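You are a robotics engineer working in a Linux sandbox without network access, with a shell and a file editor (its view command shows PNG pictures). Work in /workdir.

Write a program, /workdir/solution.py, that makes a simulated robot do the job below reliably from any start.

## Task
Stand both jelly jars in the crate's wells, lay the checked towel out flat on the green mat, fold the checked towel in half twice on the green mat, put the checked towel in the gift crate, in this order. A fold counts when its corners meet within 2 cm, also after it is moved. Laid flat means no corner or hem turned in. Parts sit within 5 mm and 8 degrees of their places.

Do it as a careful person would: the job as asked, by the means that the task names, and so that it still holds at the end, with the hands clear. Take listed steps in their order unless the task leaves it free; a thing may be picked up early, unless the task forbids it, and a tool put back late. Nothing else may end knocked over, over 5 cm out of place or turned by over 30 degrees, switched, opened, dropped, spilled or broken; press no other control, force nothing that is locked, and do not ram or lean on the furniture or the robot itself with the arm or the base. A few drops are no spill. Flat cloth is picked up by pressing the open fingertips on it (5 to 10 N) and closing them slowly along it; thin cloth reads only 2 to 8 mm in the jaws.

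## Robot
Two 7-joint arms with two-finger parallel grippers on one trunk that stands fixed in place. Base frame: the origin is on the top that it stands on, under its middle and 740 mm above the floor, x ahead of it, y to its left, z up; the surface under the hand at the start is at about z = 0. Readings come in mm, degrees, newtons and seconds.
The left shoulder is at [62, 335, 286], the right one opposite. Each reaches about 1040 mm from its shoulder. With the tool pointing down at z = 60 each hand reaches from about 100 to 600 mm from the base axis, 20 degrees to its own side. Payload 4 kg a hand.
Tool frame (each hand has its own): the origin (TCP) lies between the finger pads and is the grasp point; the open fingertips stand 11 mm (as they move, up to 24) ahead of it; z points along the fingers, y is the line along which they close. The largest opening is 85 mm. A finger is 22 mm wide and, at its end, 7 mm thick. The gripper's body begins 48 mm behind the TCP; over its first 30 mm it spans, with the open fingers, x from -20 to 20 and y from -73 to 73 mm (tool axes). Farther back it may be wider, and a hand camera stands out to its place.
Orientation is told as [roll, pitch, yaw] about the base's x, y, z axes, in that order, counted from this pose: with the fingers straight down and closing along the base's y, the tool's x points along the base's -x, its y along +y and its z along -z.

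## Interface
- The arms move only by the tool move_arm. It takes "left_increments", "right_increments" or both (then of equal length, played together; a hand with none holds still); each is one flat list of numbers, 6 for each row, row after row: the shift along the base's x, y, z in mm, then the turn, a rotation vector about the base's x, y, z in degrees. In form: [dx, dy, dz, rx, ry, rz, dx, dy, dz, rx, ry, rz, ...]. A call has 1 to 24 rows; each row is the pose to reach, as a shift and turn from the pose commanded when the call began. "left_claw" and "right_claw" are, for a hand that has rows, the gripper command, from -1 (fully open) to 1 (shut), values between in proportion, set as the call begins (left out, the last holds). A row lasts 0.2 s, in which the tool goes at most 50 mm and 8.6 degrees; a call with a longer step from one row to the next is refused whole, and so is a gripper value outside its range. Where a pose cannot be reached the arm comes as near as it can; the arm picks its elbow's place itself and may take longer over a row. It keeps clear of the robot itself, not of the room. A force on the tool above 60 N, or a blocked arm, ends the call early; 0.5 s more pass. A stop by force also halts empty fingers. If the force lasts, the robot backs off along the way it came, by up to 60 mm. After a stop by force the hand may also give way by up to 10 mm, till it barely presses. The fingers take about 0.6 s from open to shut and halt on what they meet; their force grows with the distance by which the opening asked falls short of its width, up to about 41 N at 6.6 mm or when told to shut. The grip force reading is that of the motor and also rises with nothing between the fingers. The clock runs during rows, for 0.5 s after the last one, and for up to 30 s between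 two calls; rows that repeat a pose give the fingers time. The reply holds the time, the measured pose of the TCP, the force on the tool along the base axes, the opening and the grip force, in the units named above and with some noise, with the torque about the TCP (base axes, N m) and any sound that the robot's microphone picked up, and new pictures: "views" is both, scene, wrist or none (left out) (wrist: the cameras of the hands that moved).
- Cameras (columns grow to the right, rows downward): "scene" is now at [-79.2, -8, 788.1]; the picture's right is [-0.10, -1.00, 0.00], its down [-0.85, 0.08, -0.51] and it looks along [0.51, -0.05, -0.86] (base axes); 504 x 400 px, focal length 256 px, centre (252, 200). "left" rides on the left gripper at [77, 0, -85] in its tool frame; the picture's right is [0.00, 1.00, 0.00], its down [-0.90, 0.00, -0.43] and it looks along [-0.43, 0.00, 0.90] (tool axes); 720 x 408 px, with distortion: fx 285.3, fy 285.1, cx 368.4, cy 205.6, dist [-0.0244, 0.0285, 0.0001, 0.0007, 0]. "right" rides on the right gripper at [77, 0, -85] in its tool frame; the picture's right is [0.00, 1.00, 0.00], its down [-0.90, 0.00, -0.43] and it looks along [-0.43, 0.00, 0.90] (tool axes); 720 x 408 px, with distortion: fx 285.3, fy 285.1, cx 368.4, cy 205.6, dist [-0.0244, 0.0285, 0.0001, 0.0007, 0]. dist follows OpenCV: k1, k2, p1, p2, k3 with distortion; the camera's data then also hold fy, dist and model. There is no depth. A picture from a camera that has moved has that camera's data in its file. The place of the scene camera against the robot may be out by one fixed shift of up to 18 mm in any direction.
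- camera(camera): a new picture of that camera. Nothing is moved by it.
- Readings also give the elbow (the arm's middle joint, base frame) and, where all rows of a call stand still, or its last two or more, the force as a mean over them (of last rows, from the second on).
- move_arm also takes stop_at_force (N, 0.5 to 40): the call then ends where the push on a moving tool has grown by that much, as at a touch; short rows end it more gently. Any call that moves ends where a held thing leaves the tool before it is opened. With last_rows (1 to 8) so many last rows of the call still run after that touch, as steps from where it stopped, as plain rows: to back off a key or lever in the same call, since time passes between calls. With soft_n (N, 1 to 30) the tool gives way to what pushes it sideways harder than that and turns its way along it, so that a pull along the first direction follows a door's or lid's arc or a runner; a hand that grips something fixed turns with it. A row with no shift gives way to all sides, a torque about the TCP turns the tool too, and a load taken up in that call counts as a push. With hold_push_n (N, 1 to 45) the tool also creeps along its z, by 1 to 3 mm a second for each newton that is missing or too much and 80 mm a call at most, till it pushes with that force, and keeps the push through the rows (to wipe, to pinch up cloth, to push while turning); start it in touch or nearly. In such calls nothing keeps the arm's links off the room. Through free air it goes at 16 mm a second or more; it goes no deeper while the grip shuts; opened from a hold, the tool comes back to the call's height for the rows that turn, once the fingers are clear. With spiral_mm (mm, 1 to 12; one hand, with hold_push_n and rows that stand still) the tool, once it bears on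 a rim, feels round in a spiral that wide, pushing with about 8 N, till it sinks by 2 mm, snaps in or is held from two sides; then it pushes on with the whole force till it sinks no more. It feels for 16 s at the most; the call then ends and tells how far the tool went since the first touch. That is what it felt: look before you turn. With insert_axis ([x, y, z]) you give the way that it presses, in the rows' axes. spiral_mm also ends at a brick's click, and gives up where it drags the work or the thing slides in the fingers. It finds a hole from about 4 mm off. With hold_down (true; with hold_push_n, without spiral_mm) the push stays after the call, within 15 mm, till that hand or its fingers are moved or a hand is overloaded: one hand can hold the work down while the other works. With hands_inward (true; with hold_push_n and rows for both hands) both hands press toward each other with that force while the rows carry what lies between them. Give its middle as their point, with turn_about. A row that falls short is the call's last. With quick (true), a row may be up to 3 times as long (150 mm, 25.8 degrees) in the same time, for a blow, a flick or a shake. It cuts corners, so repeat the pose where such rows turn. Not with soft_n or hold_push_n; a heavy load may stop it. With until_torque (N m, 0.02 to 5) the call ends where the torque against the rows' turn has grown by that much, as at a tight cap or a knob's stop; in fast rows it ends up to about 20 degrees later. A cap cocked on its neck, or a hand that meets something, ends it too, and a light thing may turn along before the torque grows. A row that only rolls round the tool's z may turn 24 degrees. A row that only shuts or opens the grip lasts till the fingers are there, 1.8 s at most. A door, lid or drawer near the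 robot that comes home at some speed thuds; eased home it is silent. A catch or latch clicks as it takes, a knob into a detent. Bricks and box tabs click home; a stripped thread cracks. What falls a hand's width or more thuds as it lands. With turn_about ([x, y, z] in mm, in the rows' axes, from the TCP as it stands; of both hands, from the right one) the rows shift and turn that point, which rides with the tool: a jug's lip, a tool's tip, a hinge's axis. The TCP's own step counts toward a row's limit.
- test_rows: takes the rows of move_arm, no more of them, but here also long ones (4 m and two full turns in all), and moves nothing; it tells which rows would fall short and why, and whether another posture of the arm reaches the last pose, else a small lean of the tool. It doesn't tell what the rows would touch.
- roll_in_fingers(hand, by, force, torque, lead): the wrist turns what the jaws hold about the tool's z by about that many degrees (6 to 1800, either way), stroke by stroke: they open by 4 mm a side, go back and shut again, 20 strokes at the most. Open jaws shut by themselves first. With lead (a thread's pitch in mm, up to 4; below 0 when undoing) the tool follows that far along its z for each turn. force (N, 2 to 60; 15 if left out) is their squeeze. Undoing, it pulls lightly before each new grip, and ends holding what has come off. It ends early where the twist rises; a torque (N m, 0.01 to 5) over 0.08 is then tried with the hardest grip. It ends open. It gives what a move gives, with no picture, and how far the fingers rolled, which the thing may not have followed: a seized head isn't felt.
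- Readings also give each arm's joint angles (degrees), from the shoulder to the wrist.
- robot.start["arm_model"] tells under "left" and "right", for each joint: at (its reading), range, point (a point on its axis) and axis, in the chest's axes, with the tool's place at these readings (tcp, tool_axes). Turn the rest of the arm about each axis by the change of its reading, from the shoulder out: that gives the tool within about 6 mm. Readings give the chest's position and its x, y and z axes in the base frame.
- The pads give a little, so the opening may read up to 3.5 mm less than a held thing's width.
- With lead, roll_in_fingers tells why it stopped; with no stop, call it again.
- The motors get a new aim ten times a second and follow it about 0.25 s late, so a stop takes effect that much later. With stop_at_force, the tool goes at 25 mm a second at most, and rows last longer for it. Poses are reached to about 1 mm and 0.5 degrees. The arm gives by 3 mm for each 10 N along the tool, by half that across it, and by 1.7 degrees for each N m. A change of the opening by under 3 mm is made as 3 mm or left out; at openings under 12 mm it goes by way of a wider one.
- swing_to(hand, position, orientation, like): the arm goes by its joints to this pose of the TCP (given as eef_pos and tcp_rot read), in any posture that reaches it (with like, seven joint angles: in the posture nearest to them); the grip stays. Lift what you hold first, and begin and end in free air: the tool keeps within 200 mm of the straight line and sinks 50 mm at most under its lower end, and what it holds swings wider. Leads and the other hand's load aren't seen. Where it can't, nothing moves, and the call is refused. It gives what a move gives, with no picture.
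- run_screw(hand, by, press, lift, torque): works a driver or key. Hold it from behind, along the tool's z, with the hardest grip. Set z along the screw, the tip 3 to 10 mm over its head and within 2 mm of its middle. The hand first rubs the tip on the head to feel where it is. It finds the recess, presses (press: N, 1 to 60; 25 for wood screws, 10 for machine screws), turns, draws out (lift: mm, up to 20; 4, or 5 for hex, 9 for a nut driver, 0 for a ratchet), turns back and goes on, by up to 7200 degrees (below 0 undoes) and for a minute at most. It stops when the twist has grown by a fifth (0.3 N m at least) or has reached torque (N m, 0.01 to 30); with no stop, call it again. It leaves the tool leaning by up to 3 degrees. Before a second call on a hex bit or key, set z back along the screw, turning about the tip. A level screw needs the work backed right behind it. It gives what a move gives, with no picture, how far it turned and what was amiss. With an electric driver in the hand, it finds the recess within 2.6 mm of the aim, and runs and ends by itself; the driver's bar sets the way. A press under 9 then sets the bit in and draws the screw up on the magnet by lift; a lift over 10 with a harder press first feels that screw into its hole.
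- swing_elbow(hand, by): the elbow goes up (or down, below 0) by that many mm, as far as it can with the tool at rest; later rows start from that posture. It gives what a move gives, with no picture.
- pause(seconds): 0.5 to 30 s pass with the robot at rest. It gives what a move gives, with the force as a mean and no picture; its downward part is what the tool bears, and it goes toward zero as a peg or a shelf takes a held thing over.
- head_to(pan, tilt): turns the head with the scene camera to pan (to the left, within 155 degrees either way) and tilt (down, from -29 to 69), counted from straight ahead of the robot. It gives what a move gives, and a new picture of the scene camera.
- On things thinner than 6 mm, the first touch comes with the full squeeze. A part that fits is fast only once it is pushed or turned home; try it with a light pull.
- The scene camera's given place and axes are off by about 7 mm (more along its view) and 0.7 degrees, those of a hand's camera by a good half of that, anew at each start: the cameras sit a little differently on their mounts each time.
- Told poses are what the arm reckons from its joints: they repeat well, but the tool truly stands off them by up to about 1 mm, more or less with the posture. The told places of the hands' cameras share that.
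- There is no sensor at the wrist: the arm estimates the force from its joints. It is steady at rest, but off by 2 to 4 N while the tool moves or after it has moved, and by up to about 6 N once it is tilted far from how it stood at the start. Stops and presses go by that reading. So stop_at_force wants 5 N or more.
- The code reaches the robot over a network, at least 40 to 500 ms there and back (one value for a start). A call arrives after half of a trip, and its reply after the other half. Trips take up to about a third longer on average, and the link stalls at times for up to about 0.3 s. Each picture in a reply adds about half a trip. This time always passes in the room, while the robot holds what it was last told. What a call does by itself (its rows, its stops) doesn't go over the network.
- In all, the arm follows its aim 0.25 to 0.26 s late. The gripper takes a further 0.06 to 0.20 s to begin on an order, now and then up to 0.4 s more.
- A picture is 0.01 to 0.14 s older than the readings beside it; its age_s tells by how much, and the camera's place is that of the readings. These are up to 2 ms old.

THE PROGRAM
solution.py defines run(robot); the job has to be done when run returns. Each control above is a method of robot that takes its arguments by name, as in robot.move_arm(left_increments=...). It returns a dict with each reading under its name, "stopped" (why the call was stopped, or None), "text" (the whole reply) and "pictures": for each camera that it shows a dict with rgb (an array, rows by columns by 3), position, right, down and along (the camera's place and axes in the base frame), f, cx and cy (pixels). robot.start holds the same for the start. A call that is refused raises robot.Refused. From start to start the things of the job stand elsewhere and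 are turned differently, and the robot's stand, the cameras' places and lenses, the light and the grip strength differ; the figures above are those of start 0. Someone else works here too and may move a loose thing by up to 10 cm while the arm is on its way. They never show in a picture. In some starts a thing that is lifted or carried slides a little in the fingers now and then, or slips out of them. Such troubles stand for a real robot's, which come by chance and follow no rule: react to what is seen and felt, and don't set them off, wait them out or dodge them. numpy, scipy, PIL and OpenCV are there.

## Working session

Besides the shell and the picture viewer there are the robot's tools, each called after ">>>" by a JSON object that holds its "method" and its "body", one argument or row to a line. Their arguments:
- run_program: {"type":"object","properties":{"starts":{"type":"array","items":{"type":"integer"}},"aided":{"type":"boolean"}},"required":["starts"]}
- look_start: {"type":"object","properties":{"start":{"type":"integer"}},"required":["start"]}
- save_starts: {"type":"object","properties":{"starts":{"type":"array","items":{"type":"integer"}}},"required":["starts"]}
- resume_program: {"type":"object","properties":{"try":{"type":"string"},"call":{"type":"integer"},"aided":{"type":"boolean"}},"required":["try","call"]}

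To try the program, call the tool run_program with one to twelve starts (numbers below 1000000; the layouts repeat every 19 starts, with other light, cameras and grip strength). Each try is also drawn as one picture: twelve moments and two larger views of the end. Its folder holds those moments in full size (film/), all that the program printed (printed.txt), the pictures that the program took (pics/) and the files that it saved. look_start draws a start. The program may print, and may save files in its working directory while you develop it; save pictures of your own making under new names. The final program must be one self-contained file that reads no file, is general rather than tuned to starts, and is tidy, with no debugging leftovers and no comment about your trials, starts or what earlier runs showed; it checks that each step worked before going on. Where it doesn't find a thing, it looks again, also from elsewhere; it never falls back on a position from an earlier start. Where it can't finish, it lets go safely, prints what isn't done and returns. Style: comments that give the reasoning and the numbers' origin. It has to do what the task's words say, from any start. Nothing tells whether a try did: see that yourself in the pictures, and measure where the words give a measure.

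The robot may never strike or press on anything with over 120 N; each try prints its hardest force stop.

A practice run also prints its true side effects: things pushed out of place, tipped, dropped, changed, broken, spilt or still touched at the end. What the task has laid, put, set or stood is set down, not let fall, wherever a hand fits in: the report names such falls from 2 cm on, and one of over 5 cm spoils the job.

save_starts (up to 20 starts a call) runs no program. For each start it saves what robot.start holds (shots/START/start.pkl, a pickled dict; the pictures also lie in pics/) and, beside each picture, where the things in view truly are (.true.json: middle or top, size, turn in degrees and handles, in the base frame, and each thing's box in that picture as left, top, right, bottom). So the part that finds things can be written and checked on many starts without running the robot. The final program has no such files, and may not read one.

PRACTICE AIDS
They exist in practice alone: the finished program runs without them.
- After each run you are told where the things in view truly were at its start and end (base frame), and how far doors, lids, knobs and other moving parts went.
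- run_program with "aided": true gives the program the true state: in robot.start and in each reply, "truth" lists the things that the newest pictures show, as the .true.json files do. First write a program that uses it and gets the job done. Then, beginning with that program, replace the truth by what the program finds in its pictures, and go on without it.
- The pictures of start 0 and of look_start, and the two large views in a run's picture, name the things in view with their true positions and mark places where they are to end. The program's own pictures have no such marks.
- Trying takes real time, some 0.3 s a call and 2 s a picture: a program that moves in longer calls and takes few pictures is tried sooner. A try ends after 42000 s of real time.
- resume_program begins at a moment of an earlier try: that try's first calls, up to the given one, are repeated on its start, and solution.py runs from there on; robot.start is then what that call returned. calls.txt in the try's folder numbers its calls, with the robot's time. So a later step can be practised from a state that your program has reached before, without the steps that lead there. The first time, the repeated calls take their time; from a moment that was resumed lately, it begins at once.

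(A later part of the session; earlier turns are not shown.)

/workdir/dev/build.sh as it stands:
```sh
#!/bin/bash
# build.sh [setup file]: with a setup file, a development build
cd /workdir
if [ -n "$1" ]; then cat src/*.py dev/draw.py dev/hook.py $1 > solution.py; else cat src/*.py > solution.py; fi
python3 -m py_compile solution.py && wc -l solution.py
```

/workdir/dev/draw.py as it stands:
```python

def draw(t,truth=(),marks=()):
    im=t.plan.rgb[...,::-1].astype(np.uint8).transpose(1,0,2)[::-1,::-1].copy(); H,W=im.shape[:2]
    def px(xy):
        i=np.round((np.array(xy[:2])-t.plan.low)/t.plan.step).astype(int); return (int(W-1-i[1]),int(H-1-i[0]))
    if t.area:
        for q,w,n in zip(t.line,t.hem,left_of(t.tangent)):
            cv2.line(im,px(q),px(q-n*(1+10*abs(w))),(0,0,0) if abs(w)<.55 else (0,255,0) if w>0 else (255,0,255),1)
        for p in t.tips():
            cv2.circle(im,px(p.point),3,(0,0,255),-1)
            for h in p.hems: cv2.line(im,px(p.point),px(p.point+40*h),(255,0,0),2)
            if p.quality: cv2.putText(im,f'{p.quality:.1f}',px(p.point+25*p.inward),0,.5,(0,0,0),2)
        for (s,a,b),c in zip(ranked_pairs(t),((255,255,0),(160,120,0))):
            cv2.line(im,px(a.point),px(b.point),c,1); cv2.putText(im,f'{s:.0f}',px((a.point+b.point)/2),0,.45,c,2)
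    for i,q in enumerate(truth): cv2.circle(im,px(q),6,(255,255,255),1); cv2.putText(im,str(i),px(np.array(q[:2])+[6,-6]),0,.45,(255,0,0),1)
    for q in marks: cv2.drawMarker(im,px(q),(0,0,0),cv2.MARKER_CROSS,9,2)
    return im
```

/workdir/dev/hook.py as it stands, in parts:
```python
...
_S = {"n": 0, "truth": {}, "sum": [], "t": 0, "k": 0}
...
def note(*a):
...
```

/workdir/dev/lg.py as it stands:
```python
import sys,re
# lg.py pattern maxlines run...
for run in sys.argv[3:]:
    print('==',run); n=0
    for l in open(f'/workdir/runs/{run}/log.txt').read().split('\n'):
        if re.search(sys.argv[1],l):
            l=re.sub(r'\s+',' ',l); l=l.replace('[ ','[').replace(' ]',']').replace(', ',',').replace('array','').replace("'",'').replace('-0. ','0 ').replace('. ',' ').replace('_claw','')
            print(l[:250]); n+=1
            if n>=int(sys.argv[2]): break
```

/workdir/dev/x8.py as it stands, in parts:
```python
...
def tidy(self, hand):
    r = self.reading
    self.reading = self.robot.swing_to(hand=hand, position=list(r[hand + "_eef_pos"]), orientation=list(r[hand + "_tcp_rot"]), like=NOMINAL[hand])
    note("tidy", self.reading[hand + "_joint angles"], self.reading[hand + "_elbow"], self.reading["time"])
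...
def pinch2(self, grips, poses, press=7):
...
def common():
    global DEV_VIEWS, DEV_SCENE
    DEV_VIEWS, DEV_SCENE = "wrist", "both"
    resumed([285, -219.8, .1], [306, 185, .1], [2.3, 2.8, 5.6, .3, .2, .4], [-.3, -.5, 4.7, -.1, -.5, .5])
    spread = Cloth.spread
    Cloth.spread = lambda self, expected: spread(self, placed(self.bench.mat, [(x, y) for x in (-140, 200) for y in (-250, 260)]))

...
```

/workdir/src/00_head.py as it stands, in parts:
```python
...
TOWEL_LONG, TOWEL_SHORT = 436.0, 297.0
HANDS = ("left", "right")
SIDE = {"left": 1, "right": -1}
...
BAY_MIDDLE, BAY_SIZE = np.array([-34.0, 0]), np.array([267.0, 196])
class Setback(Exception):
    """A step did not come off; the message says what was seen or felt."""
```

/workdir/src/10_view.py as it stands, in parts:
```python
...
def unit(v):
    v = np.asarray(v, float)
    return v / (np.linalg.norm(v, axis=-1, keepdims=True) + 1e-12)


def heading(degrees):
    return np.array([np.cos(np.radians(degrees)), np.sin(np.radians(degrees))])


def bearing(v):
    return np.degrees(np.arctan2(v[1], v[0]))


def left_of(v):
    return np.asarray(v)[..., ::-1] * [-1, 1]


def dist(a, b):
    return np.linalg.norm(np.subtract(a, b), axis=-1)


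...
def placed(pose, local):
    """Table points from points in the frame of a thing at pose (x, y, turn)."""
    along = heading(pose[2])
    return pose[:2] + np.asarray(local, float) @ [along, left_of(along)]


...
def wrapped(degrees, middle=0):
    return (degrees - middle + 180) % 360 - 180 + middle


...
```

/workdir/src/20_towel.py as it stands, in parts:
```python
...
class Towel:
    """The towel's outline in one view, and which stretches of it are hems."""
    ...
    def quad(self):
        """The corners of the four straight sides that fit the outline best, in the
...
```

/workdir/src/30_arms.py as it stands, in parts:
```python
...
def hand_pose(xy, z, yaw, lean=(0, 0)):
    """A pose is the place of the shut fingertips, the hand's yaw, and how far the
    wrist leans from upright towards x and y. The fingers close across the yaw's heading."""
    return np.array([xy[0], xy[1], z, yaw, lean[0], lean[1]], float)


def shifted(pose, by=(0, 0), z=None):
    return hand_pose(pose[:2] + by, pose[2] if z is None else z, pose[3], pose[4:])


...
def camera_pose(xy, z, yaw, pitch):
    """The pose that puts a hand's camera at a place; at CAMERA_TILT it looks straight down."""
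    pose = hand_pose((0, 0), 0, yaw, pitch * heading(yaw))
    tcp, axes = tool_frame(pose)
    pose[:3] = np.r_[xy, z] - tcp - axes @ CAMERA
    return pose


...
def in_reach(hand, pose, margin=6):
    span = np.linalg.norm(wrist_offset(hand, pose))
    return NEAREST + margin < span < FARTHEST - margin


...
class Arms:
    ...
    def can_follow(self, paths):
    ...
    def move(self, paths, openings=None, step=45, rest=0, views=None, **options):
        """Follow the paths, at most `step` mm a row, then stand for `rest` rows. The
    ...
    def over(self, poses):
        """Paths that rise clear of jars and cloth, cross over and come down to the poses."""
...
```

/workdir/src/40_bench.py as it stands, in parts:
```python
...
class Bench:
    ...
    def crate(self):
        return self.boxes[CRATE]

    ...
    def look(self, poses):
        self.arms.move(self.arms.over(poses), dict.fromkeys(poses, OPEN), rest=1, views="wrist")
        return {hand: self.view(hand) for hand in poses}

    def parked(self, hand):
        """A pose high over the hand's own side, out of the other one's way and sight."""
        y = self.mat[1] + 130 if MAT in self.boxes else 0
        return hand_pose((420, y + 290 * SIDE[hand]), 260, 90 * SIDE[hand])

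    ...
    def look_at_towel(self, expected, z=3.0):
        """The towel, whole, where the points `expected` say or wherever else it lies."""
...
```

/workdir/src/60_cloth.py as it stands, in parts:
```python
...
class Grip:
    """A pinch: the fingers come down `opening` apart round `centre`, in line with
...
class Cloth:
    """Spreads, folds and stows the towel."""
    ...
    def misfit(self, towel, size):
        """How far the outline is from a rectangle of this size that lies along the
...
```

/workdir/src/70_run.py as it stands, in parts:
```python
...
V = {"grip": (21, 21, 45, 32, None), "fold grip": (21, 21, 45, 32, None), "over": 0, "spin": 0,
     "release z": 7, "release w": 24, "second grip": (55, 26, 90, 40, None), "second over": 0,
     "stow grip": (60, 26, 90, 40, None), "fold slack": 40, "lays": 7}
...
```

View /workdir/view/a.png

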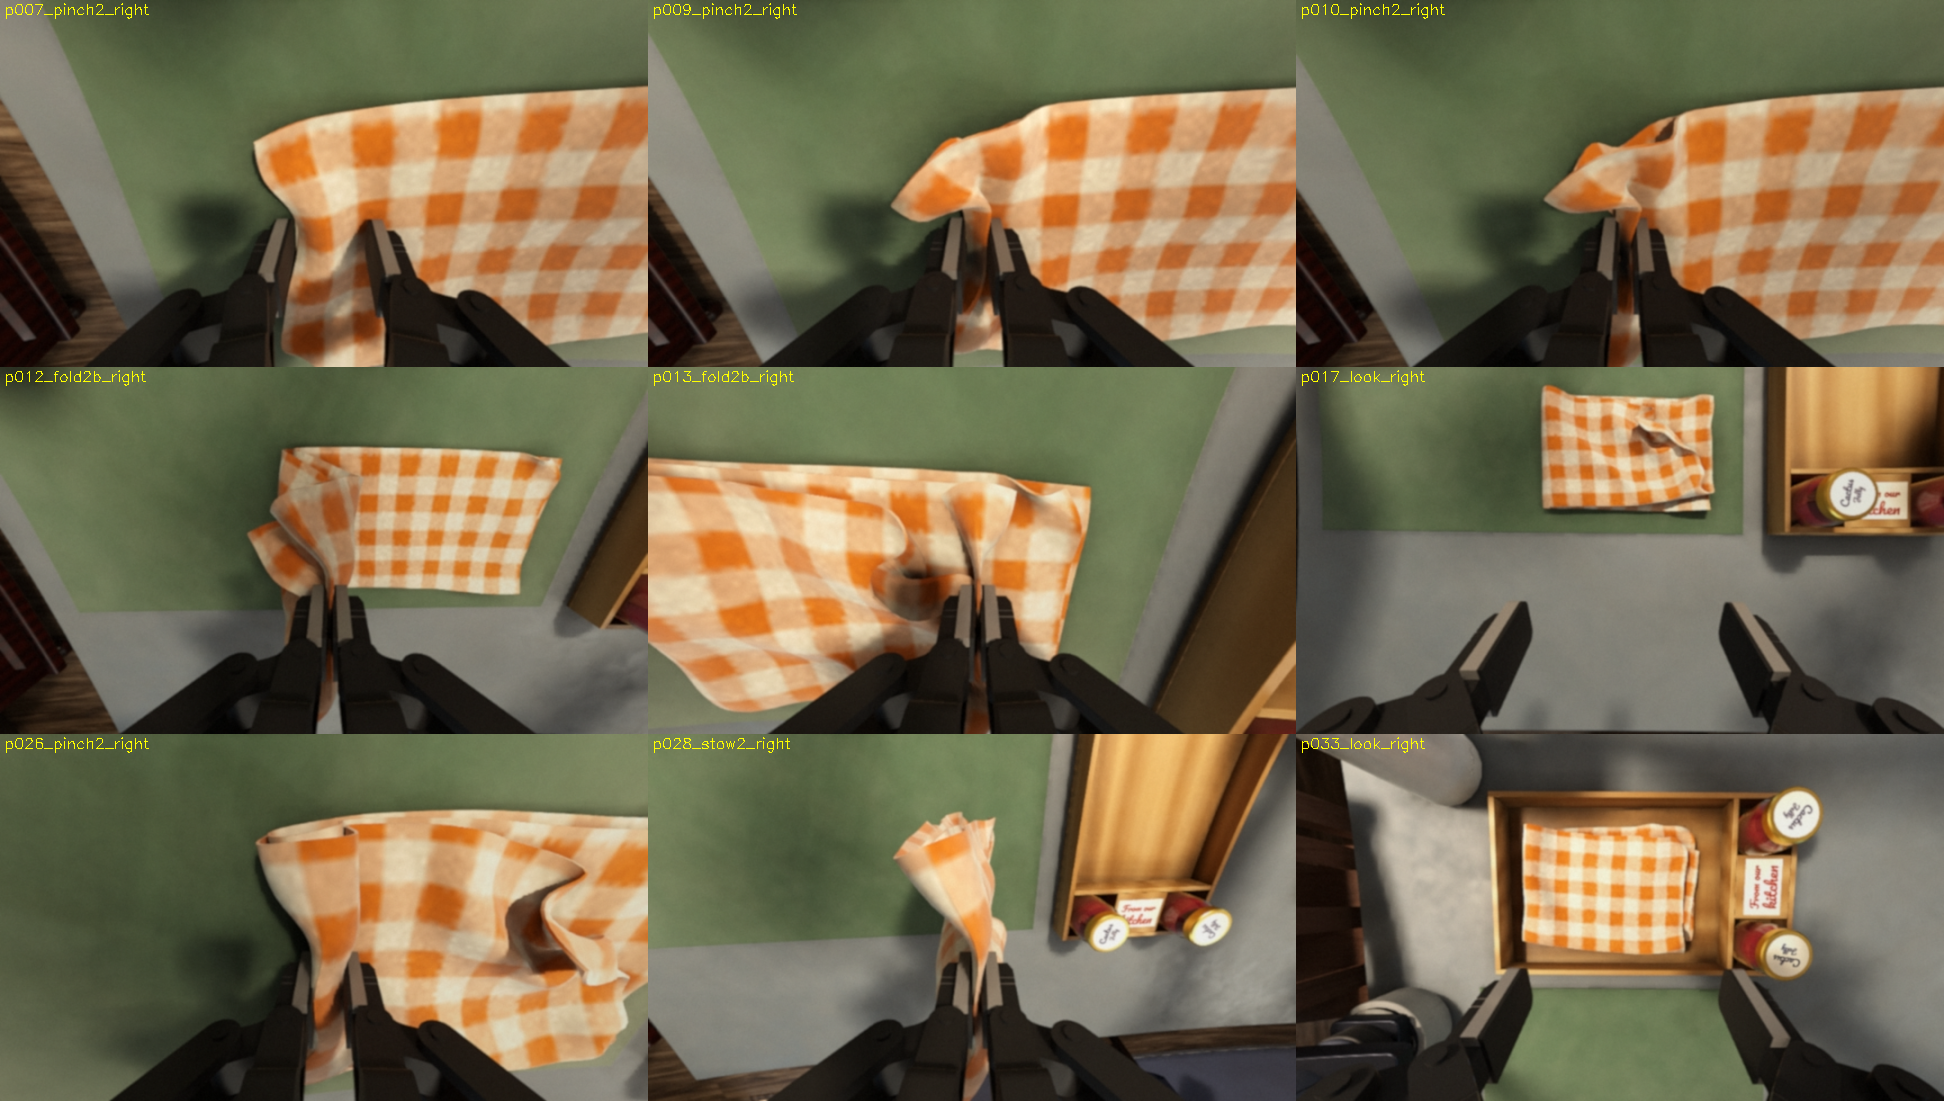

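```bash
cd /workdir; cat > dev/x9.py <<'E'
def tilted(hand, xy, yaw, tilt, prefer=0):
    for lean in sorted(range(-24, 46), key=lambda v: abs(v - prefer)):
        pose = hand_pose(xy, 0, yaw, lean * heading(yaw) + tilt)
        if in_reach(hand, pose): return pose

def check(self, name, paths):
    if not self.arms.can_follow(paths): raise Setback(name + " out of reach")

def foldB1(self, towel):
    arms, mat = self.arms, self.bench.mat
    if abs(arms.reading["right_joint angles"][0]) > 110: arms.tidy("right")
    nr, fr, fl, nl = towel.quad()
    near, far = (nr + nl) / 2, (fr + fl) / 2
    out = unit(far - near); way = left_of(out); w = V["open1"]
    grips = {"left": Grip(near + V["inset"] * out, way, w, 0), "right": Grip(far - V["inset"] * out, way, w, 0)}
    yaws = {"left": bearing(out) + 180, "right": bearing(out) - 180}
    poses = {hand: tilted(hand, grips[hand].centre, yaws[hand], 0, -V["lean1"]) for hand in HANDS}
    drop = TOWEL_LONG / 2 - w / 2; run = 1.3 * drop
    half = dist(near, far) / 2 - V["inset"]
    def at(hand, back, z): return hand_pose(placed(mat, (25 - SIDE[hand] * half, 218 - back)), z, mat[2] + 180 * SIDE[hand], poses[hand][4:])
    up = {hand: [shifted(poses[hand], z=drop + 15), at(hand, run, drop + 15)] for hand in HANDS}
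    down = {hand: [at(hand, 0.68 * run, drop - 45), at(hand, 22, 30), at(hand, 0, 12)] for hand in HANDS}
    check(self, "fold 1", {hand: arms.over(poses)[hand] + up[hand] + down[hand] for hand in HANDS})
    pinch2(self, grips, poses)
    arms.move(up, step=30, views="both"); arms.move(down, step=25, views="both")
    arms.move({hand: [shifted(arms.pose(hand), 8 * way)] for hand in grips}, dict.fromkeys(grips, 36), rest=1)
    arms.move({hand: [shifted(arms.pose(hand), z=70)] for hand in grips}, step=30)
    return lookB1(self)

def lookB1(self):
    arms, mat = self.arms, self.bench.mat
    arms.move(arms.over({"left": self.bench.parked("left")}))
    towel = self.bench.look_at_towel(placed(mat, [(x, y) for x in (-150, 200) for y in (0, 275)]), 5.0)
    note("towel", towel); self.misfit(towel, (TOWEL_SHORT, TOWEL_LONG / 2))
    return towel

def edge_grips(a, b, inward, w, outside, insets):
    along = unit(b - a); c = w - outside
    return {"right": Grip(a + insets[0] * along + (c - w / 2) * inward, inward, w),
            "left": Grip(b - insets[1] * along + (c - w / 2) * inward, inward, w)}, c

def release(self, grips, direction, wide):
    arms = self.arms
    if V.get("release press"):
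        arms.move(dict.fromkeys(grips, []), rest=3, hold_push_n=V["release press"])
    arms.move({hand: [shifted(arms.pose(hand), wide / 2 * direction)] for hand in grips}, dict.fromkeys(grips, wide), step=12, rest=2, views="wrist")
    arms.move({hand: [shifted(arms.pose(hand), z=75)] for hand in grips}, step=25)

def foldB2(self, towel):
    arms, mat = self.arms, self.bench.mat
    nr, fr, fl, nl = towel.quad()
    out = -left_of(unit(fl - fr))
    grips, c = edge_grips(fr, fl, -out, V["open2"], V["outside"], V["insets2"])
    yaws = {"left": bearing(out) + 270, "right": bearing(out) - 90}
    poses = {hand: tilted(hand, grips[hand].centre, yaws[hand], V["tilt2"] * out) for hand in HANDS}
    L = TOWEL_SHORT - c; R = TOWEL_SHORT / 2 - c
    def at(hand, x, z): return hand_pose(grips[hand].point + (c + x) * out, z, yaws[hand], poses[hand][4:] - V["tilt2"] * out)
    # x is counted from where the free edge is to lie
    up = {hand: [at(hand, -c - 10, 60), at(hand, -60, L + 12), at(hand, 55, L + 12)] for hand in HANDS}
    down = {hand: [at(hand, -20, L - 55), at(hand, -L + 60, 105), at(hand, -L + V["taut2"], 60)] for hand in HANDS}
    back = {hand: [at(hand, -TOWEL_SHORT / 2 - 0.4 * R, 0.85 * R), at(hand, -TOWEL_SHORT / 2 + 0.3 * R, 0.85 * R), at(hand, -c - 8, 35), at(hand, -c + V["over2"], V["end z2"])] for hand in HANDS}
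    check(self, "fold 2", {hand: arms.over(poses)[hand] + up[hand] + down[hand] + back[hand] for hand in HANDS})
    pinch2(self, grips, poses, V["press2"])
    arms.move(up, step=30, views="both")
    own = _S["truth"]["checked towel"]["own_corners"]
    if sorted(c[2] for c in own)[2] < 150: raise Setback("one layer only")
    arms.move(down, step=28, views="both"); arms.move(back, step=25, views="both")
    release(self, grips, out, V["release w2"])
    return lookB2(self)

def lookB2(self):
    arms, mat = self.arms, self.bench.mat
    arms.move(arms.over({"left": self.bench.parked("left")}))
    towel = self.bench.look_at_towel(placed(mat, [(x, y) for x in (-10, 200) for y in (0, 275)]), 8.0)
    note("towel", towel); self.misfit(towel, (TOWEL_SHORT / 2, TOWEL_LONG / 2))
    return towel

def stowB(self, towel):
    arms, bench = self.arms, self.bench
    nr, fr, fl, nl = towel.quad()
    out = -left_of(unit(nl - nr))
    grips, c = edge_grips(nr, nl, out, V["open3"], V["outside3"], V["insets3"])
    yaws = {"left": bearing(out) + 270, "right": bearing(out) - 90}
    poses = {hand: tilted(hand, grips[hand].centre, yaws[hand], -V["tilt3"] * out) for hand in HANDS}
    drop = TOWEL_SHORT / 2 - c
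    turn = wrapped(bench.crate[2] - 90 - bearing(out))
    span = dist(grips["left"].point, grips["right"].point)
    xs = {"right": BAY_MIDDLE[0] - 118 + V["insets3"][0]}; xs["left"] = xs["right"] + span
    def at(hand, y, z): return hand_pose(placed(bench.crate, (xs[hand], y)), z, yaws[hand] + turn)
    start = np.mean([grips[h].point for h in HANDS], 0); goal = placed(bench.crate, (xs["right"] + span / 2, -190))
    def turning(hand, part): return hand_pose(placed(np.r_[start + part * (goal - start), part * turn], grips[hand].point - start), drop + 30, yaws[hand] + part * turn)
    up = {hand: [shifted(poses[hand], (c / 2 + 10) * out, z=60)] + [turning(hand, p) for p in (0, .25, .5, .75, 1)] for hand in HANDS}
    end = TOWEL_SHORT / 4 - c + V["end y3"]
    down = {hand: [at(hand, -100, drop + V["wall z"]), at(hand, end - 0.75 * drop, drop - 8), at(hand, end - 18, 50), at(hand, end, 20)] for hand in HANDS}
    check(self, "stow", {hand: arms.over(poses)[hand] + up[hand] + down[hand] for hand in HANDS})
    pinch2(self, grips, poses, V["press3"])
    arms.move(up, step=30, views="both")
    arms.move({h: p[:2] for h, p in down.items()}, step=22, views="both"); arms.move({h: p[2:] for h, p in down.items()}, step=22, views="both")
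    release(self, grips, left_of(heading(bench.crate[2])), V["release w3"])
    arms.move(arms.over({"right": bench.parked("right")}))
    view = bench.look({"left": camera_pose(bench.crate[:2] + (-20, 20), 340, 180, 20)})["left"]
    towel = Towel(view, bench.crate[:2], 10.0)
    note("towel", towel); self.misfit(towel, (TOWEL_LONG / 2, TOWEL_SHORT / 2))
Cloth.fold_lengthwise, Cloth.fold_across, Cloth.stow = foldB1, foldB2, stowB
E
cat > dev/s7.py <<'E'
def setup(k):
    common()
    V.update({"inset": 25, "open1": 56, "lean1": 0,
              "open2": 48, "outside": 5, "insets2": (30, 25), "press2": 9, "tilt2": 4, "taut2": 17, "over2": 0, "end z2": 14, "release w2": 56,
              "open3": 44, "outside3": 6, "insets3": (25, 30), "press3": 8, "tilt3": 6, "end y3": 10, "wall z": 15, "release w3": 40})
E
cat dev/x8.py dev/x9.py dev/s7.py > dev/s_tmp.py; dev/build.sh dev/s_tmp.py
```

```text
1654 solution.py
```

>>> {"method": "resume_program", "body": {
  "try": "006_start5",
  "call": 103,
  "aided": true
}}

```text
start 5: the program ran to its end; ended at 302 s after 19 calls; force stops 0; side effects: none; picture: runs/015_start5/film.png
truly, at the start (base frame, mm): cactus jelly jar middle [276.0, 435.0, 41.0], turned -103.0 degrees; cactus jelly jar middle [405.0, 373.0, 41.0], turned 177.0 degrees; checked towel middle [578.0, -328.0, 23.0], its own corners [[662.0, -442.0, 20.0], [566.0, -426.0, 1.0], [465.0, -234.0, 9.0], [634.0, -407.0, 37.0]], 21% lying open; green mat top [285.0, -220.0, 2.0], turned 90.0 degrees; gift crate top [269.0, 185.0, 5.0], turned 90.0 degrees; gift crate middle [303.0, 185.0, 20.0], turned 90.0 degrees
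truly, at the end (base frame, mm): cactus jelly jar middle [445.0, 251.0, 46.0], turned -126.0 degrees; cactus jelly jar middle [446.0, 116.0, 46.0], turned 170.0 degrees; checked towel middle [311.0, -98.0, 4.0], its own corners [[163.0, -199.0, 16.0], [453.0, -200.0, 3.0], [463.0, -195.0, 3.0], [169.0, -198.0, 10.0]], 52% lying open; green mat top [285.0, -220.0, 2.0], turned 90.0 degrees; gift crate top [272.0, 185.0, 5.0], turned 90.0 degrees; gift crate middle [306.0, 185.0, 20.0], turned 90.0 degrees
0.97 | 0.51[9,11,290,294] | Not done: fold 2 out of reach | sim 302s wall 289s
```

```bash
cd /workdir; python3 dev/lg.py . 120 015_start5 | grep -v "test every" | grep -v "hold_push_n: [0-9]*,left: [-0]" | uniq | sed 's/ q\[[^]]*\]//g; s/ F\[[^]]*\]//g' | tail -n +5
```

```text
3 foldB1.tidy t 265.9 {hand: right,position: [472.0,-214.3,319.5],orientation: [-0.4,26.3,0.1],like: [-45,40,-70,95,35,80,100]} 
NOTE tidy [-11.2,46.6,-58.6,57.7,22.6,114.0,141.3] [355.1,-396.9,579.0] 265.9
5 foldB1.pinch2 t 271.9 {left: -0.32,right: -0.32} l:[220.7 -158.3 153.7 170.1 -0.1 -0.3] w56.5 r:[441.4 -203.9 158.4 -158.5 2.7 0.1] w56.5
6 foldB1.pinch2 t 273.5 {left: -0.32,right: -0.32} l:[195.6 -204.9 69.2 180.7 0 -0.2] w56.5 r:[438 -202.3 69.5 -179.4 0 -0.1] w56.5
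7 foldB1.pinch2 t 274.7 l:[195 -203.9 7.2 180.8 0 -0.2] w56.5 r:[439.2 -201.9 7.2 -179.4 0 -0.1] w56.5
8 foldB1.pinch2 t 276.1 {hold_push_n: 7} l:[195.2 -204.2 0.1 180.7 0 -0.1] w56.5 r:[439.3 -202 0.5 -179.4 -0.1 -0.1] w56.5
 open 0.98 top 15.0 own [[174,-423,5],[456,-417,3],[461,10,13],[183,3,3]] d03 426 d12 427 d01 282 d23 278 dmax 520
9 foldB1.pinch2 t 282.5 {hold_push_n: 7,left: 1.0,right: 1.0} l:[196 -205.8 4.4 180.6 0.1 0.3] w2.8 r:[439.6 -202.6 4.2 -179.5 -0.3 0.1] w2.5
 open 0.9 top 22.0 own [[169,-402,8],[462,-399,3],[467,-10,13],[183,-19,3]] d03 383 d12 389 d01 293 d23 284 dmax 492
10 foldB1.pinch2 t 283.6 l:[195.8 -203.8 23.3 180.5 0.2 0.2] w2.5 r:[437.9 -202.8 24.3 -179.5 -0.1 0.1] w2.5
11 foldB1 t 286.0 l:[188.4 -249.9 205.8 180.1 0 -0.4] w2.5 r:[431.3 -248.3 205.3 -180.1 0 -0.] w2.5
 open 0.08 top 222.0 own [[165,-270,6],[448,-266,6],[449,-243,6],[174,-251,13]] d03 22 d12 23 d01 283 d23 275 dmax 285
12 foldB1 t 289.9 l:[188.2 -1.4 11.6 180 -0.4 0.3] w2.8 r:[431.8 -1.2 11.1 -179.5 0.1 0.2] w2.5
 open 0.5 top 28.0 own [[163,-199,16],[453,-200,3],[463,-195,3],[169,-197,10]] d03 9 d12 11 d01 290 d23 294 dmax 300
13 foldB1 t 291.1 {left: 0.15,right: 0.15} l:[187.4 6.2 12 180 -0.4 0.4] w36.8 r:[431.5 7 11.7 -179.5 0.1 0.1] w36.5
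14 foldB1 t 292.1 l:[187.5 6.3 69.3 180 -0.4 0.4] w36.8 r:[431.2 6.5 70 -179.5 0 0.1] w36.5
15 foldB1.lookB1 t 295.7 l:[420.7 200.5 260.6 90.1 -0.2 -0.1] w36.8
17 look_at_towel.look t 300.2 {right: -1.0,left: -1.0} l:[419.8 199.8 259.9 90.2 -0.2 -0.1] w84.8 r:[310 -205.1 217.4 -90.1 0.2 -26.1] w85.2
TOWEL 17 area 0.51 open 0.52 top 16.0 own [[163,-199,16],[453,-200,3],[463,-195,3],[169,-198,10]] d03 9 d12 11 d01 290 d23 294 dmax 300
NOTE quad [[156.0,-205.0],[463.0,-202.0],[457.0,21.0],[165.0,18.0]] sides [307 222.8 292 224.] lacking [7.4 7.6 1.7 1.3] area 1.02
18 test left hand would fall short: row 11,12 (row 11: joint 6,7 at its end (1 is at the shoulder); short by 84.0 mm and 0.0 degrees; another posture of the arm reaches the last pose)
PRINT Not done: fold 2 out of reach
19 let_go t 301.5 l:[419.8 199.9 259.9 90.2 -0.2 -0.1] w84.8 r:[310.2 -205.2 217.3 -90.2 0.2 -26.1] w85.2
```

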